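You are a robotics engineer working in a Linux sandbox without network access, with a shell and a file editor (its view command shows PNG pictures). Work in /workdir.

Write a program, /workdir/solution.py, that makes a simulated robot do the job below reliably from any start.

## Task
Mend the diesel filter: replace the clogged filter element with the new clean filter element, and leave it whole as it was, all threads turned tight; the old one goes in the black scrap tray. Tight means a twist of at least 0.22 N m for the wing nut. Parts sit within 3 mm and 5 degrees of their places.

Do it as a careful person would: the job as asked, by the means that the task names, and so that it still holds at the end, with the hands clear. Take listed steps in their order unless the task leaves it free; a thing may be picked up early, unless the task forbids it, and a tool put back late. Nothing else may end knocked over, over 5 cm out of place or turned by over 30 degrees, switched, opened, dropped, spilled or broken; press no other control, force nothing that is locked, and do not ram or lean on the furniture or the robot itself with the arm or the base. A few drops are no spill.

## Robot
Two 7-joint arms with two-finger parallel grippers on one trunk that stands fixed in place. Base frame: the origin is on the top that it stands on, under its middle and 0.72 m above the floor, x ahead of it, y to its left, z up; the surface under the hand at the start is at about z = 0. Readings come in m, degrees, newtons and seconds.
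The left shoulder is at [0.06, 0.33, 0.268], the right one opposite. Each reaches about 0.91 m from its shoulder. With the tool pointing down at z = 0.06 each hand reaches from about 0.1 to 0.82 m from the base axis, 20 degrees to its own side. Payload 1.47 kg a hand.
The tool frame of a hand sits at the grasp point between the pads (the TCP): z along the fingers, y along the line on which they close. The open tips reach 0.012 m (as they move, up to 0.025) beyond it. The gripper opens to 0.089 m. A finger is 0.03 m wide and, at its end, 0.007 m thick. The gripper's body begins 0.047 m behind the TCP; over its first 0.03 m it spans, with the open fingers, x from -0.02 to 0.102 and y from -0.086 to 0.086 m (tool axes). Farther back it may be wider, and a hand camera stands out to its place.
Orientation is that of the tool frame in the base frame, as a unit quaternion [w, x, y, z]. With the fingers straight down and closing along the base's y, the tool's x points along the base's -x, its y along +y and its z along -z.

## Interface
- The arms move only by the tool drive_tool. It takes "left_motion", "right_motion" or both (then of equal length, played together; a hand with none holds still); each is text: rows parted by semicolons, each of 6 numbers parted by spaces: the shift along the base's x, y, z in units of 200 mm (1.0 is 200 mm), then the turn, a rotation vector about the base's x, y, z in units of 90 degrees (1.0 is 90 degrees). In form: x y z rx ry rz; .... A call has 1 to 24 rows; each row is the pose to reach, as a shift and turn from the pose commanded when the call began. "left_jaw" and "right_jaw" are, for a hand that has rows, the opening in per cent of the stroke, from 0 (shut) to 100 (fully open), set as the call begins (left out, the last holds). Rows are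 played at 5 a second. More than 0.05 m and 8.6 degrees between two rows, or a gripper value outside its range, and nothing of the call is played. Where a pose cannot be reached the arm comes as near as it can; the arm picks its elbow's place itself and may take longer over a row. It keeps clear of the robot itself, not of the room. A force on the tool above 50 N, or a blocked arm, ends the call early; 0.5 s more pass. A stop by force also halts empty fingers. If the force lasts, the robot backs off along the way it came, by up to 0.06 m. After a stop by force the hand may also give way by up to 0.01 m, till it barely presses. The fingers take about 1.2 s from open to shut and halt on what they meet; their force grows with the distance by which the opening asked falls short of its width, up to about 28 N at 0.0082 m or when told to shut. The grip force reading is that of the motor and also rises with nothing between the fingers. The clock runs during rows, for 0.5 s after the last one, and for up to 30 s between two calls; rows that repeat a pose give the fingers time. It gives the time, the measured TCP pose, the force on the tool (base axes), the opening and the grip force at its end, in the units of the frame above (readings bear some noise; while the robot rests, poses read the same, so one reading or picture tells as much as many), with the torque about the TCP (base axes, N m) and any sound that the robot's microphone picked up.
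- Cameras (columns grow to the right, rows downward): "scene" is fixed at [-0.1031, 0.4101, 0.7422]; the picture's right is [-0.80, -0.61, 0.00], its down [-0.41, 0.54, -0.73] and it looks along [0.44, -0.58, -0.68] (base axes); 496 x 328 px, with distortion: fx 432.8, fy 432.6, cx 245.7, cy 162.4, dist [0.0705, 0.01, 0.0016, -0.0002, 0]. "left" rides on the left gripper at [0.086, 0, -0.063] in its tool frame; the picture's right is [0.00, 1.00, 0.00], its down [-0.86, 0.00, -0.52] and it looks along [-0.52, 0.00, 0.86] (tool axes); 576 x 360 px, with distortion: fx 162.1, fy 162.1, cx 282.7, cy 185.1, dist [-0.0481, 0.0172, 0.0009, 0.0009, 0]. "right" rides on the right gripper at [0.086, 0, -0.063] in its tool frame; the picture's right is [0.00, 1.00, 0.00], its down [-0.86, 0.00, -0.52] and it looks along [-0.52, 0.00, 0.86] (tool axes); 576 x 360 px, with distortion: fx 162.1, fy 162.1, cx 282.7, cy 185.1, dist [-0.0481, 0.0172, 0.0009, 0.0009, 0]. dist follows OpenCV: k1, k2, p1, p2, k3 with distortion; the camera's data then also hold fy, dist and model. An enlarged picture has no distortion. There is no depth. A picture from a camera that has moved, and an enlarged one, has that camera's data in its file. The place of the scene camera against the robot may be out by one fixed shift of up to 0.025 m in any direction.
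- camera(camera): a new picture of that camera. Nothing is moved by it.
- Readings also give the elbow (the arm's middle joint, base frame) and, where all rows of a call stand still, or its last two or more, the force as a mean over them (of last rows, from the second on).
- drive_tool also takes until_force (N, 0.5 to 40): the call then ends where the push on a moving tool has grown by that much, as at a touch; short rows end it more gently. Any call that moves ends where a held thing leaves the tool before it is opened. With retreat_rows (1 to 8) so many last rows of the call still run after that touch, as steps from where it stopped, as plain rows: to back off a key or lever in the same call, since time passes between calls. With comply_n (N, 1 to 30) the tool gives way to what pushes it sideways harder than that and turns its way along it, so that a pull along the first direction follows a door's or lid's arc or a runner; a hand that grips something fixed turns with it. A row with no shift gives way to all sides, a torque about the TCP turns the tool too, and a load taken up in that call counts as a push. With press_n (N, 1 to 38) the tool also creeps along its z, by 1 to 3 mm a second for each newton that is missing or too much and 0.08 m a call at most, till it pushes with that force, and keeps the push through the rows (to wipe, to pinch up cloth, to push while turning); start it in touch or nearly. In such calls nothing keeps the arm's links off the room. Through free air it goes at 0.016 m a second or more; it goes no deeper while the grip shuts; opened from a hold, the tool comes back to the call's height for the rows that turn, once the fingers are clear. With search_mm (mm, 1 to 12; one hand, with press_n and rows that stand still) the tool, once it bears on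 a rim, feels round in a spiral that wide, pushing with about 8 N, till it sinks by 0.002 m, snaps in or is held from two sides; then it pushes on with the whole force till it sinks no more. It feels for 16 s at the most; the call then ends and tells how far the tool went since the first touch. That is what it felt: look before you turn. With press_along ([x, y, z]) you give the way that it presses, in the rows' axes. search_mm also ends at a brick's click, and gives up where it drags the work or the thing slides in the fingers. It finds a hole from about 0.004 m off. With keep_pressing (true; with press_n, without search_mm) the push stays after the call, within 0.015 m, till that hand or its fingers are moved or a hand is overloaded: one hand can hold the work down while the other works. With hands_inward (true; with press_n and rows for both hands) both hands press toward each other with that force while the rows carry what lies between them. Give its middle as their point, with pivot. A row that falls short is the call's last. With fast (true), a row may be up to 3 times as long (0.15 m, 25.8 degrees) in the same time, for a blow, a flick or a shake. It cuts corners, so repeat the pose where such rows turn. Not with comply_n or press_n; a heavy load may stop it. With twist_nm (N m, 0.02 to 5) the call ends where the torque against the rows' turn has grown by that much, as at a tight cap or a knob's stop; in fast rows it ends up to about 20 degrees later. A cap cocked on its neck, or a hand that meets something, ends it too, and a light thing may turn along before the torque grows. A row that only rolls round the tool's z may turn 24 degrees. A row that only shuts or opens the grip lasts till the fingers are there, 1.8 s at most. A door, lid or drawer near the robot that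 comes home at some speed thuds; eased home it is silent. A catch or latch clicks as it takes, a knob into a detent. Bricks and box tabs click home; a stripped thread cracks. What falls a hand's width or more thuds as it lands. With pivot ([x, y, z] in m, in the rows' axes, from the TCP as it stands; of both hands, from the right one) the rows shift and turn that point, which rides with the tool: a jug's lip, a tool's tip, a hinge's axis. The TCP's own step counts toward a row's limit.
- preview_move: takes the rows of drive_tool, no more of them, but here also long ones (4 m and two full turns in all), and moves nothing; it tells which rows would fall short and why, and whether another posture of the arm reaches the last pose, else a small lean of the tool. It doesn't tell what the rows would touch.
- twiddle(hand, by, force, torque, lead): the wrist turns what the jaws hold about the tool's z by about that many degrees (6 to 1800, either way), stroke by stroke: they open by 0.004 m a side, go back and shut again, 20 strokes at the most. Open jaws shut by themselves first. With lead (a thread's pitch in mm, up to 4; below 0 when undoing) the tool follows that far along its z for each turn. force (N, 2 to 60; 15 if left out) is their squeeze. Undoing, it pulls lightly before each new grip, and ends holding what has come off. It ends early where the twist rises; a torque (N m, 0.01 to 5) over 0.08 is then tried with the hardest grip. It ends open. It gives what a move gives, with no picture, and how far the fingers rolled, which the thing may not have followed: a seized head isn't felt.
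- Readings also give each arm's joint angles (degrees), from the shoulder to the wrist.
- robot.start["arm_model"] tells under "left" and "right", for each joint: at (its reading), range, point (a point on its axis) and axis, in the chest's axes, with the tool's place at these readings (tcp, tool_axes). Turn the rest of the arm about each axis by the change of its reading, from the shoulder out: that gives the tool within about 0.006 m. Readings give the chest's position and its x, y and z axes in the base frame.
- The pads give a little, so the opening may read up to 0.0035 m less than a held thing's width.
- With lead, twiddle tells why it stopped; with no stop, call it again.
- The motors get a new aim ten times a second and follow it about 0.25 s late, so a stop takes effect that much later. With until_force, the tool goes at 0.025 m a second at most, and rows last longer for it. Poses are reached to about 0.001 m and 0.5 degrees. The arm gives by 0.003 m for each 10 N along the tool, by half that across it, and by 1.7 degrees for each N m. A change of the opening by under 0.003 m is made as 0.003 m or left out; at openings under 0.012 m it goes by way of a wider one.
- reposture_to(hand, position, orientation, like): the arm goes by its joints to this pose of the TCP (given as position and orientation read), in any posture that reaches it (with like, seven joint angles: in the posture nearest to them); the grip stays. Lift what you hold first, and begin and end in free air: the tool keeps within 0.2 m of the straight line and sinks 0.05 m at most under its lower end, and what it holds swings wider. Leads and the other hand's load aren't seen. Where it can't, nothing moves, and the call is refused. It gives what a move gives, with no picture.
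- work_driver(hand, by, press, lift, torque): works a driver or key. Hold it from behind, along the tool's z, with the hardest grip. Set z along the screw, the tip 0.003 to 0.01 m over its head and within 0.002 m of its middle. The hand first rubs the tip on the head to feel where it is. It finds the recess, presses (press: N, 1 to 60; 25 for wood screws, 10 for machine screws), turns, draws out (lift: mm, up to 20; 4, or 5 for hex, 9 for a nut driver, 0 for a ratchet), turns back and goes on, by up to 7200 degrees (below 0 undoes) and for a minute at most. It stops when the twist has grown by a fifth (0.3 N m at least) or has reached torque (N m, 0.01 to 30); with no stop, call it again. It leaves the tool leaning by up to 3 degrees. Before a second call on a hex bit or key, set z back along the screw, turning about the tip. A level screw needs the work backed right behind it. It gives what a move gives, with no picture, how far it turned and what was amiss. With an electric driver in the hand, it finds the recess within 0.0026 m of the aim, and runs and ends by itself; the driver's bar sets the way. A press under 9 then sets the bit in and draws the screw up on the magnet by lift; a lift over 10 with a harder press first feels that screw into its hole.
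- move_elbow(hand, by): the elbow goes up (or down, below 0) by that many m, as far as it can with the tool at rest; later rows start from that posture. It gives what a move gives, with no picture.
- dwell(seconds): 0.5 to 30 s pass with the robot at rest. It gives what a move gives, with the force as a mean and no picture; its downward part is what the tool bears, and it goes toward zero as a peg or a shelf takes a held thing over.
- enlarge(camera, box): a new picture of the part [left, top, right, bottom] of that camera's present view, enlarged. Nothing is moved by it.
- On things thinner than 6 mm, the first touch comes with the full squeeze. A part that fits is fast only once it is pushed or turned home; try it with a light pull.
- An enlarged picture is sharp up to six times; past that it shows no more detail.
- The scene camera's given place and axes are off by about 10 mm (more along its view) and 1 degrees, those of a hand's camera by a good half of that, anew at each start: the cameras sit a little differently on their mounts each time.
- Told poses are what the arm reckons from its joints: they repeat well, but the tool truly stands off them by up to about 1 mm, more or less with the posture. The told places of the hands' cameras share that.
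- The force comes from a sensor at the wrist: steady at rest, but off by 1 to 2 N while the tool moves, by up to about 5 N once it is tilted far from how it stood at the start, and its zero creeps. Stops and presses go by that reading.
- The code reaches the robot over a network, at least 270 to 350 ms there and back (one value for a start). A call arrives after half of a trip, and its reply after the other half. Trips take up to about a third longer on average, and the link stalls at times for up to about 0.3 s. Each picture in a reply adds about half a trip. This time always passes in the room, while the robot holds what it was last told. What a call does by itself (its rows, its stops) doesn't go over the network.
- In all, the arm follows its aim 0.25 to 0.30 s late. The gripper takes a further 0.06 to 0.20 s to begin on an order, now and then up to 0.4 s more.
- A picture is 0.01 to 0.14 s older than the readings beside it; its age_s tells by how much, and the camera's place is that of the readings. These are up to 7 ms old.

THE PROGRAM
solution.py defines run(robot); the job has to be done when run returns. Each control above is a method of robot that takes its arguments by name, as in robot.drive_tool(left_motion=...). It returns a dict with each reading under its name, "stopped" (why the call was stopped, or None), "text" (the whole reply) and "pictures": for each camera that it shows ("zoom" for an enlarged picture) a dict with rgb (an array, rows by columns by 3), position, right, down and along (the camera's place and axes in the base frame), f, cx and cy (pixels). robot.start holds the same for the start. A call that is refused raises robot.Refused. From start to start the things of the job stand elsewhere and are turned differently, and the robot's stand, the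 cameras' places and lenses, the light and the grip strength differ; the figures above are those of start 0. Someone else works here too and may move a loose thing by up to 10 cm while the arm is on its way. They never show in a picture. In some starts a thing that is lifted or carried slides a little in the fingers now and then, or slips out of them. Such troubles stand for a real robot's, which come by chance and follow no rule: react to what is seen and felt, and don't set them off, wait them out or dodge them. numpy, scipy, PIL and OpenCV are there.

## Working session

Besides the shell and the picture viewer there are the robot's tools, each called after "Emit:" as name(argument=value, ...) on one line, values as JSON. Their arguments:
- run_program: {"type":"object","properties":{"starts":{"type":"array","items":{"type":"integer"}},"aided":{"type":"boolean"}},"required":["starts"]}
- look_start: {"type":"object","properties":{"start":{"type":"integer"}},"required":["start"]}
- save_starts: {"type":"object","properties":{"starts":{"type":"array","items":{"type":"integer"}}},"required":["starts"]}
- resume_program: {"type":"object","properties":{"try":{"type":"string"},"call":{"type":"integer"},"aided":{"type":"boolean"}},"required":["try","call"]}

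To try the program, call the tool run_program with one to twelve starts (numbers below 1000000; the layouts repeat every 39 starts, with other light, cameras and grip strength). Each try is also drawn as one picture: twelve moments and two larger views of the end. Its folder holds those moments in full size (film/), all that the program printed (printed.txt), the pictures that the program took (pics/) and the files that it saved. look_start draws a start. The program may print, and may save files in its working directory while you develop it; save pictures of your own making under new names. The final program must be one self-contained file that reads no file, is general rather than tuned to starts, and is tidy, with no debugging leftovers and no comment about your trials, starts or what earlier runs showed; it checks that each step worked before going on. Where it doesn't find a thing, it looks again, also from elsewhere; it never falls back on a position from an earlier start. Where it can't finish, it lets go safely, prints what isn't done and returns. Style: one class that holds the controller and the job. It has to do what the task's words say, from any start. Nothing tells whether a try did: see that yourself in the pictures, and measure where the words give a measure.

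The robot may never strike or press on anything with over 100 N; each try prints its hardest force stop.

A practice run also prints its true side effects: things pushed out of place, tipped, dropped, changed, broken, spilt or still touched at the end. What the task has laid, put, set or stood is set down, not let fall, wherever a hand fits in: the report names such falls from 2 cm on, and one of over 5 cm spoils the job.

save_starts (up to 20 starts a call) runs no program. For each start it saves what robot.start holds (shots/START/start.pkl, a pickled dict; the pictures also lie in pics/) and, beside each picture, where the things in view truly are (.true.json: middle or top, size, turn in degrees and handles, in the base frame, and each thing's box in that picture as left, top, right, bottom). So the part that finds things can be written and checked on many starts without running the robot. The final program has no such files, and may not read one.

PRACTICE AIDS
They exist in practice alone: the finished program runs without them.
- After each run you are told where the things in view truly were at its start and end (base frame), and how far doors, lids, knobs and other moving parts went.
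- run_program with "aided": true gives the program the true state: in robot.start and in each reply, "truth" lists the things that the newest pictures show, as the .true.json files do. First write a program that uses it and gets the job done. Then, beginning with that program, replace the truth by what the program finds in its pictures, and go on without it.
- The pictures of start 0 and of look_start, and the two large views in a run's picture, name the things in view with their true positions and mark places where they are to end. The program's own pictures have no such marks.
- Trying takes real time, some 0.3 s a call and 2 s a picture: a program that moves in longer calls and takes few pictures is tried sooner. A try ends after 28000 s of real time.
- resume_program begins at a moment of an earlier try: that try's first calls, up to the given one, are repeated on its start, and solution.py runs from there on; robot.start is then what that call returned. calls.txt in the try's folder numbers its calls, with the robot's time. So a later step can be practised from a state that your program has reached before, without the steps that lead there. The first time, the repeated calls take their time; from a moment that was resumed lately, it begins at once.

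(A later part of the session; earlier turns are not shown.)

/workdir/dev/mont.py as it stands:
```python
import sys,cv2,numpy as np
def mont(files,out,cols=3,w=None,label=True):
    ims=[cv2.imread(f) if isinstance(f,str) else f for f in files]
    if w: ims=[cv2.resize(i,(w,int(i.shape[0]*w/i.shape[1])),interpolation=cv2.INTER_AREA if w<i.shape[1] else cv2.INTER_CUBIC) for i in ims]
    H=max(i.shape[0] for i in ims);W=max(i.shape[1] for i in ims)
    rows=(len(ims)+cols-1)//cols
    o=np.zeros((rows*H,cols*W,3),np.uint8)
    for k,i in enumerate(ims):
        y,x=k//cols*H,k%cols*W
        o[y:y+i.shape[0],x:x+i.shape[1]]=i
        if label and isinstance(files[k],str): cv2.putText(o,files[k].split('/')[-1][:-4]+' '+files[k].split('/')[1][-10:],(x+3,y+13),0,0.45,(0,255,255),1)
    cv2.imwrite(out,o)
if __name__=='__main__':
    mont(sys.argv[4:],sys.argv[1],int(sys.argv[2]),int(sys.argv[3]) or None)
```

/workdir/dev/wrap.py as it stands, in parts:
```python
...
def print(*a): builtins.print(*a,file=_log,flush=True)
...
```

```bash
cd /workdir; python3 dev/mont.py dev/m56.png 4 340 $(for s in 243 244 245 246 247 248 249 250 251 252 253 254; do ls runs/056_start$s/film/* | tail -1; done)
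```

```text
(no output)
```

View /workdir/dev/m56.png

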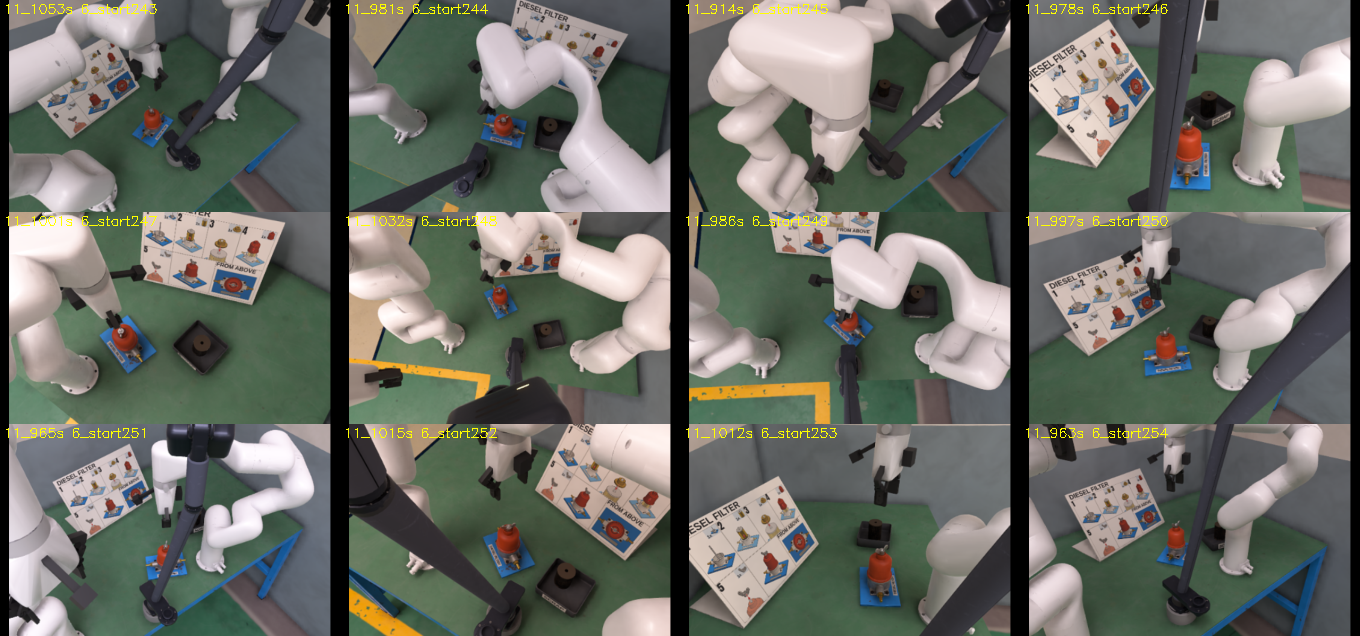

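Emit:
run_program(starts=[255,256,257,258,259,260,261,262,263,264,265,266])

```text
start 255: the program ran to its end; ended at 943 s after 498 calls; force stops 0; side effects: none; picture: runs/057_start255/film.png
truly, at the start (base frame, m): filter bowl middle [0.181, -0.02, 0.076], turned -89.0 degrees; clean filter element middle [0.199, 0.153, 0.038], turned 100.0 degrees; filter lid middle [0.181, -0.02, 0.091], turned -89.0 degrees; wing nut middle [0.181, -0.02, 0.147], turned -89.0 degrees; scrap top [0.252, -0.232, 0.004], turned -118.0 degrees; leaflet middle [0.517, -0.095, 0.133], turned -73.0 degrees; black scrap tray middle [0.252, -0.232, 0.02], turned -118.0 degrees
truly, at the end (base frame, m): filter bowl middle [0.181, -0.02, 0.076], turned -89.0 degrees; clean filter element middle [0.181, -0.019, 0.06], turned 100.0 degrees; filter lid middle [0.181, -0.02, 0.091], turned -90.0 degrees; wing nut middle [0.181, -0.02, 0.147], turned -49.0 degrees; clogged filter element middle [0.261, -0.214, 0.042], turned -132.0 degrees; scrap top [0.252, -0.232, 0.004], turned -118.0 degrees; black scrap tray middle [0.252, -0.232, 0.02], turned -118.0 degrees; leaflet middle [0.517, -0.095, 0.133], turned -73.0 degrees
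Trying again: the clogged element has slipped from the fingers.
The wing nut is down on the lid, with a twist of 0.52 N m.
The filter has its clean element and is tight; the clogged element is in the scrap tray.

start 256: the program ran to its end; ended at 1084 s after 555 calls; force stops 0; side effects: none; picture: runs/057_start256/film.png
truly, at the start (base frame, m): filter bowl middle [0.162, -0.008, 0.076], turned -84.0 degrees; clean filter element middle [0.138, 0.195, 0.038], turned 124.0 degrees; filter lid middle [0.162, -0.008, 0.091], turned -84.0 degrees; wing nut middle [0.162, -0.008, 0.147], turned -84.0 degrees; scrap top [0.198, -0.22, 0.004], turned -74.0 degrees; leaflet middle [0.52, -0.039, 0.133], turned -111.0 degrees; black scrap tray middle [0.198, -0.22, 0.02], turned -74.0 degrees
truly, at the end (base frame, m): filter bowl middle [0.162, -0.008, 0.076], turned -84.0 degrees; clean filter element middle [0.163, -0.009, 0.06], turned -16.0 degrees; brass clamp cup middle [0.162, -0.007, 0.105], turned -74.0 degrees; filter lid middle [0.162, -0.007, 0.091], turned -83.0 degrees; wing nut middle [0.162, -0.008, 0.147], turned -49.0 degrees; clogged filter element middle [0.213, -0.194, 0.042], turned -89.0 degrees; black scrap tray middle [0.198, -0.22, 0.02], turned -74.0 degrees; leaflet middle [0.52, -0.039, 0.133], turned -111.0 degrees
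Trying again: the clean element is not where it was.
The wing nut is down on the lid, with a twist of 0.43 N m.
The filter has its clean element and is tight; the clogged element is in the scrap tray.

start 257: the program ran to its end; ended at 1040 s after 520 calls; force stops 0; side effects: none; picture: runs/057_start257/film.png
truly, at the start (base frame, m): filter bowl middle [0.327, -0.162, 0.076], turned -43.0 degrees; clean filter element middle [0.209, -0.241, 0.038], turned 20.0 degrees; filter lid middle [0.327, -0.162, 0.091], turned -43.0 degrees; wing nut middle [0.327, -0.162, 0.147], turned -43.0 degrees; scrap top [0.377, -0.48, 0.004], turned -17.0 degrees; leaflet middle [0.514, 0.013, 0.133], turned -34.0 degrees; black scrap tray middle [0.377, -0.48, 0.02], turned -17.0 degrees
truly, at the end (base frame, m): filter bowl middle [0.328, -0.162, 0.076], turned -43.0 degrees; clean filter element middle [0.328, -0.162, 0.06], turned 68.0 degrees; filter lid middle [0.328, -0.162, 0.091], turned -45.0 degrees; wing nut middle [0.328, -0.162, 0.147], turned 99.0 degrees; clogged filter element middle [0.377, -0.481, 0.042], turned -104.0 degrees; scrap top [0.377, -0.48, 0.004], turned -17.0 degrees; leaflet middle [0.514, 0.013, 0.133], turned -34.0 degrees
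Trying again: the clean element is not where it was.
The wing nut is down on the lid, with a twist of 0.48 N m.
The filter has its clean element and is tight; the clogged element is in the scrap tray.

start 258: the program ran to its end; ended at 1001 s after 518 calls; force stops 0; side effects: none; picture: runs/057_start258/film.png
truly, at the start (base frame, m): filter bowl middle [0.219, 0.043, 0.076], turned -167.0 degrees; clean filter element middle [0.219, 0.327, 0.038], turned -176.0 degrees; filter lid middle [0.219, 0.043, 0.091], turned -167.0 degrees; wing nut middle [0.219, 0.043, 0.147], turned -167.0 degrees; scrap top [0.164, -0.153, 0.004], turned -112.0 degrees; leaflet middle [0.496, 0.11, 0.133], turned -72.0 degrees; black scrap tray middle [0.164, -0.153, 0.02], turned -112.0 degrees
truly, at the end (base frame, m): filter bowl middle [0.219, 0.043, 0.076], turned -167.0 degrees; clean filter element middle [0.219, 0.042, 0.06], turned 117.0 degrees; filter lid middle [0.219, 0.043, 0.091], turned -167.0 degrees; wing nut middle [0.219, 0.043, 0.147], turned -45.0 degrees; clogged filter element middle [0.173, -0.136, 0.042], turned 178.0 degrees; scrap top [0.164, -0.153, 0.004], turned -112.0 degrees; leaflet middle [0.496, 0.11, 0.133], turned -72.0 degrees; black scrap tray middle [0.164, -0.153, 0.02], turned -112.0 degrees
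The wing nut is down on the lid, with a twist of 0.45 N m.
The filter has its clean element and is tight; the clogged element is in the scrap tray.

start 259: the program ran to its end; ended at 1026 s after 532 calls; force stops 0; side effects: none; picture: runs/057_start259/film.png
truly, at the start (base frame, m): filter bowl middle [0.224, -0.175, 0.076], turned -45.0 degrees; clean filter element middle [0.147, 0.006, 0.038], turned 156.0 degrees; filter lid middle [0.224, -0.175, 0.091], turned -45.0 degrees; wing nut middle [0.224, -0.175, 0.147], turned -45.0 degrees; scrap top [0.235, -0.391, 0.004], turned -109.0 degrees; black scrap tray middle [0.235, -0.391, 0.02], turned -109.0 degrees
truly, at the end (base frame, m): filter bowl middle [0.224, -0.175, 0.076], turned -45.0 degrees; clean filter element middle [0.224, -0.175, 0.06], turned 171.0 degrees; filter lid middle [0.223, -0.174, 0.091], turned -64.0 degrees; wing nut middle [0.224, -0.175, 0.147], turned 104.0 degrees; clogged filter element middle [0.256, -0.399, 0.042], turned -100.0 degrees; scrap top [0.235, -0.391, 0.004], turned -109.0 degrees; black scrap tray middle [0.235, -0.391, 0.02], turned -109.0 degrees
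Trying again: the lid has slipped from the fingers.
The wing nut is down on the lid, with a twist of 0.45 N m.
The filter has its clean element and is tight; the clogged element is in the scrap tray.

start 260: the program ran to its end; ended at 981 s after 504 calls; force stops 0; side effects: none; picture: runs/057_start260/film.png
truly, at the start (base frame, m): filter bowl middle [0.17, 0.161, 0.076], turned -66.0 degrees; clean filter element middle [0.404, 0.1, 0.038], turned -62.0 degrees; filter lid middle [0.17, 0.161, 0.091], turned -66.0 degrees; wing nut middle [0.17, 0.161, 0.147], turned -66.0 degrees; scrap top [0.17, -0.063, 0.004], turned -94.0 degrees; black scrap tray middle [0.17, -0.063, 0.02], turned -94.0 degrees
truly, at the end (base frame, m): filter bowl middle [0.17, 0.161, 0.076], turned -66.0 degrees; clean filter element middle [0.17, 0.16, 0.06], turned -78.0 degrees; brass clamp cup middle [0.17, 0.16, 0.105], turned -59.0 degrees; filter lid middle [0.171, 0.161, 0.091], turned 76.0 degrees; wing nut middle [0.17, 0.161, 0.147], turned 7.0 degrees; clogged filter element middle [0.171, -0.065, 0.042], turned -82.0 degrees; scrap top [0.17, -0.063, 0.004], turned -94.0 degrees; black scrap tray middle [0.17, -0.063, 0.02], turned -94.0 degrees
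Trying again: the fingers have missed their hold.
The wing nut is down on the lid, with a twist of 0.40 N m.
The filter has its clean element and is tight; the clogged element is in the scrap tray.

start 261: the program ran to its end; ended at 1287 s after 640 calls; force stops 0; side effects: none; picture: runs/057_start261/film.png
truly, at the start (base frame, m): filter bowl middle [0.222, 0.057, 0.076], turned -105.0 degrees; clean filter element middle [0.215, 0.264, 0.038], turned 47.0 degrees; filter lid middle [0.222, 0.057, 0.091], turned -105.0 degrees; wing nut middle [0.222, 0.057, 0.147], turned -105.0 degrees; scrap top [0.022, -0.167, 0.004], turned -54.0 degrees; leaflet middle [0.502, 0.131, 0.133], turned -89.0 degrees
truly, at the end (base frame, m): filter bowl middle [0.222, 0.057, 0.076], turned -106.0 degrees; clean filter element middle [0.221, 0.057, 0.06], turned -41.0 degrees; filter lid middle [0.222, 0.058, 0.091], turned -111.0 degrees; wing nut middle [0.222, 0.057, 0.147], turned -47.0 degrees; clogged filter element middle [0.012, -0.152, 0.042], turned -166.0 degrees; scrap top [0.022, -0.167, 0.004], turned -54.0 degrees; leaflet middle [0.502, 0.131, 0.133], turned -89.0 degrees; black scrap tray middle [0.022, -0.167, 0.02], turned -54.0 degrees
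Trying again: the clamp cup has slipped from the fingers.
Trying again: the clamp cup does not come to its seat.
The wing nut is down on the lid, with a twist of 0.47 N m.
The filter has its clean element and is tight; the clogged element is in the scrap tray.

start 262: the program ran to its end; ended at 950 s after 472 calls; force stops 0; side effects: none; picture: runs/057_start262/film.png
truly, at the start (base frame, m): filter bowl middle [0.364, -0.197, 0.076], turned -96.0 degrees; clean filter element middle [0.095, -0.048, 0.038], turned 116.0 degrees; filter lid middle [0.364, -0.197, 0.091], turned -96.0 degrees; wing nut middle [0.364, -0.197, 0.147], turned -96.0 degrees; scrap top [0.297, -0.403, 0.004], turned -45.0 degrees; leaflet middle [0.572, -0.046, 0.133], turned -35.0 degrees; black scrap tray middle [0.297, -0.403, 0.02], turned -45.0 degrees
truly, at the end (base frame, m): filter bowl middle [0.364, -0.197, 0.076], turned -97.0 degrees; filter lid middle [0.365, -0.197, 0.091], turned -97.0 degrees; wing nut middle [0.364, -0.197, 0.147], turned -93.0 degrees; clogged filter element middle [0.299, -0.404, 0.042], turned -131.0 degrees; scrap top [0.297, -0.403, 0.004], turned -45.0 degrees; leaflet middle [0.572, -0.046, 0.133], turned -35.0 degrees; black scrap tray middle [0.297, -0.403, 0.02], turned -45.0 degrees
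The wing nut is down on the lid, with a twist of 0.45 N m.
The filter has its clean element and is tight; the clogged element is in the scrap tray.

start 263: the program ran to its end; ended at 1011 s after 492 calls; force stops 0; side effects: none; picture: runs/057_start263/film.png
truly, at the start (base frame, m): filter bowl middle [0.221, 0.056, 0.076], turned -108.0 degrees; clean filter element middle [0.406, 0.138, 0.038], turned 87.0 degrees; filter lid middle [0.221, 0.056, 0.091], turned -108.0 degrees; wing nut middle [0.221, 0.056, 0.147], turned -108.0 degrees; scrap top [0.206, -0.189, 0.004], turned -117.0 degrees; leaflet middle [0.692, -0.115, 0.133], turned -89.0 degrees; black scrap tray middle [0.206, -0.189, 0.02], turned -117.0 degrees
truly, at the end (base frame, m): filter bowl middle [0.222, 0.056, 0.076], turned -108.0 degrees; clean filter element middle [0.222, 0.057, 0.06], turned 99.0 degrees; filter lid middle [0.222, 0.057, 0.091], turned -110.0 degrees; wing nut middle [0.222, 0.056, 0.147], turned -56.0 degrees; clogged filter element middle [0.234, -0.18, 0.042], turned -133.0 degrees; scrap top [0.206, -0.189, 0.004], turned -117.0 degrees; black scrap tray middle [0.206, -0.189, 0.02], turned -117.0 degrees
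The wing nut is down on the lid, with a twist of 0.55 N m.
The filter has its clean element and is tight; the clogged element is in the scrap tray.

start 264: the program ran to its end; ended at 1050 s after 512 calls; force stops 0; side effects: none; picture: runs/057_start264/film.png
truly, at the start (base frame, m): filter bowl middle [0.206, 0.011, 0.076], turned -63.0 degrees; clean filter element middle [0.045, 0.125, 0.038], turned -1.0 degrees; filter lid middle [0.206, 0.011, 0.091], turned -63.0 degrees; wing nut middle [0.206, 0.011, 0.147], turned -63.0 degrees; scrap top [0.254, -0.271, 0.004], turned -99.0 degrees; leaflet middle [0.513, -0.068, 0.133], turned -75.0 degrees; black scrap tray middle [0.254, -0.271, 0.02], turned -99.0 degrees
truly, at the end (base frame, m): filter bowl middle [0.206, 0.012, 0.076], turned -63.0 degrees; filter lid middle [0.206, 0.012, 0.091], turned -67.0 degrees; wing nut middle [0.206, 0.012, 0.147], turned 131.0 degrees; clogged filter element middle [0.28, -0.254, 0.042], turned -119.0 degrees; scrap top [0.254, -0.271, 0.004], turned -99.0 degrees; leaflet middle [0.513, -0.068, 0.133], turned -75.0 degrees; black scrap tray middle [0.254, -0.271, 0.02], turned -99.0 degrees
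Trying again: the wing nut is not where it was.
The wing nut is down on the lid, with a twist of 0.42 N m.
The filter has its clean element and is tight; the clogged element is in the scrap tray.

start 265: the program ran to its end; ended at 1114 s after 527 calls; force stops 0; side effects: none; picture: runs/057_start265/film.png
truly, at the start (base frame, m): filter bowl middle [0.192, -0.072, 0.076], turned -46.0 degrees; clean filter element middle [0.11, 0.129, 0.038], turned 69.0 degrees; filter lid middle [0.192, -0.072, 0.091], turned -46.0 degrees; wing nut middle [0.192, -0.072, 0.147], turned -46.0 degrees; scrap top [0.257, -0.304, 0.004], turned -52.0 degrees; leaflet middle [0.527, -0.154, 0.133], turned -106.0 degrees; black scrap tray middle [0.257, -0.304, 0.02], turned -52.0 degrees
truly, at the end (base frame, m): filter bowl middle [0.192, -0.072, 0.076], turned -47.0 degrees; filter lid middle [0.192, -0.072, 0.091], turned 88.0 degrees; wing nut middle [0.192, -0.072, 0.147], turned -59.0 degrees; clogged filter element middle [0.286, -0.307, 0.042], turned -105.0 degrees; scrap top [0.257, -0.304, 0.004], turned -52.0 degrees; black scrap tray middle [0.257, -0.304, 0.02], turned -52.0 degrees; leaflet middle [0.527, -0.154, 0.133], turned -106.0 degrees
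Trying again: the wing nut has slipped from the fingers.
Trying again: the lid has slipped from the fingers.
The wing nut is down on the lid, with a twist of 0.47 N m.
The filter has its clean element and is tight; the clogged element is in the scrap tray.

start 266: the program ran to its end; ended at 980 s after 512 calls; force stops 0; side effects: none; picture: runs/057_start266/film.png
truly, at the start (base frame, m): filter bowl middle [0.196, 0.085, 0.076], turned -117.0 degrees; clean filter element middle [0.29, 0.338, 0.038], turned -174.0 degrees; filter lid middle [0.196, 0.085, 0.091], turned -117.0 degrees; wing nut middle [0.196, 0.085, 0.147], turned -117.0 degrees; scrap top [0.123, -0.145, 0.004], turned -54.0 degrees; leaflet middle [0.59, -0.094, 0.133], turned -99.0 degrees
truly, at the end (base frame, m): filter bowl middle [0.196, 0.085, 0.076], turned -117.0 degrees; clean filter element middle [0.196, 0.084, 0.06], turned 129.0 degrees; filter lid middle [0.196, 0.084, 0.091], turned -116.0 degrees; wing nut middle [0.196, 0.085, 0.147], turned 5.0 degrees; clogged filter element middle [0.128, -0.12, 0.042], turned -131.0 degrees; scrap top [0.123, -0.145, 0.004], turned -54.0 degrees; black scrap tray middle [0.123, -0.145, 0.02], turned -54.0 degrees
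The wing nut is down on the lid, with a twist of 0.40 N m.
The filter has its clean element and is tight; the clogged element is in the scrap tray.
```

```bash
cd /workdir; cat > dev/t31.py <<'E'
import glob,sys,cv2,numpy as np
sys.path.insert(0,'dev')
from mont import mont
out=[]
for r in ['056_start246','057_start261','057_start262','057_start264','057_start265','057_start255']:
    fs=sorted(glob.glob(f'runs/{r}/pics/*_zoom.png'))
    best=None
    for f in fs:
        im=cv2.imread(f).astype(float)+4; b,g,rr=np.log(im).transpose(2,0,1)
        yellow=((rr-b>0.75)&(rr-g<0.45)).mean(); blue=(b-rr>0.55).mean(); red=((rr-g>0.7)).mean()
        if yellow>0.05 and blue>0.05 and red<0.01: best=f
    out.append(best)
print(out)
mont(out,'dev/m57.png',3,400)
E
python3 dev/t31.py; cmp solution.py runs/057_start266/solution.py && echo "file is the one tested"; cat runs/05[67]_*/printed.txt | grep -E "Trying|Giving|Not done" | sort | uniq -c; grep -l slipped runs/05[67]_*/printed.txt | wc -l; grep -ho "twist of [0-9.]*" runs/05[67]_*/printed.txt | sort | sed -n '1p;$p'; grep -nE "open\(|pickle|truth|start [0-9]" solution.py
```

```text
['runs/056_start246/pics/345_zoom.png', 'runs/057_start261/pics/496_zoom.png', 'runs/057_start262/pics/320_zoom.png', 'runs/057_start264/pics/322_zoom.png', 'runs/057_start265/pics/351_zoom.png', 'runs/057_start255/pics/341_zoom.png']
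file is the one tested
      1 Trying again: the clamp cup does not come to its seat.
      1 Trying again: the clamp cup has slipped from the fingers.
      2 Trying again: the clean element has slipped from the fingers.
      3 Trying again: the clean element is not where it was.
      1 Trying again: the clogged element has slipped from the fingers.
      4 Trying again: the fingers have missed their hold.
      5 Trying again: the lid has slipped from the fingers.
      1 Trying again: the wing nut has slipped from the fingers.
      1 Trying again: the wing nut is not where it was.
7
twist of 0.39
twist of 0.57
```

View /workdir/dev/m57.png

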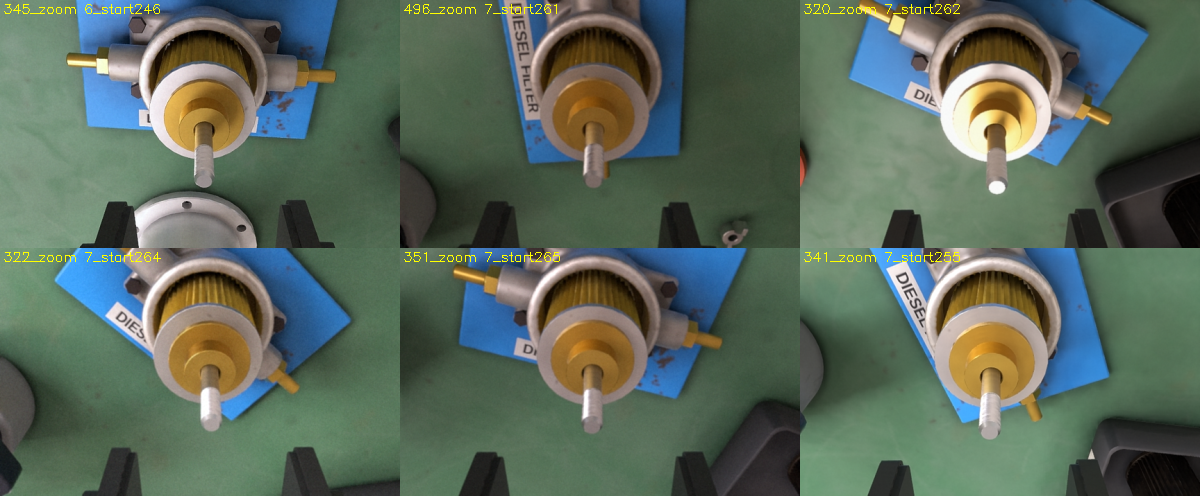

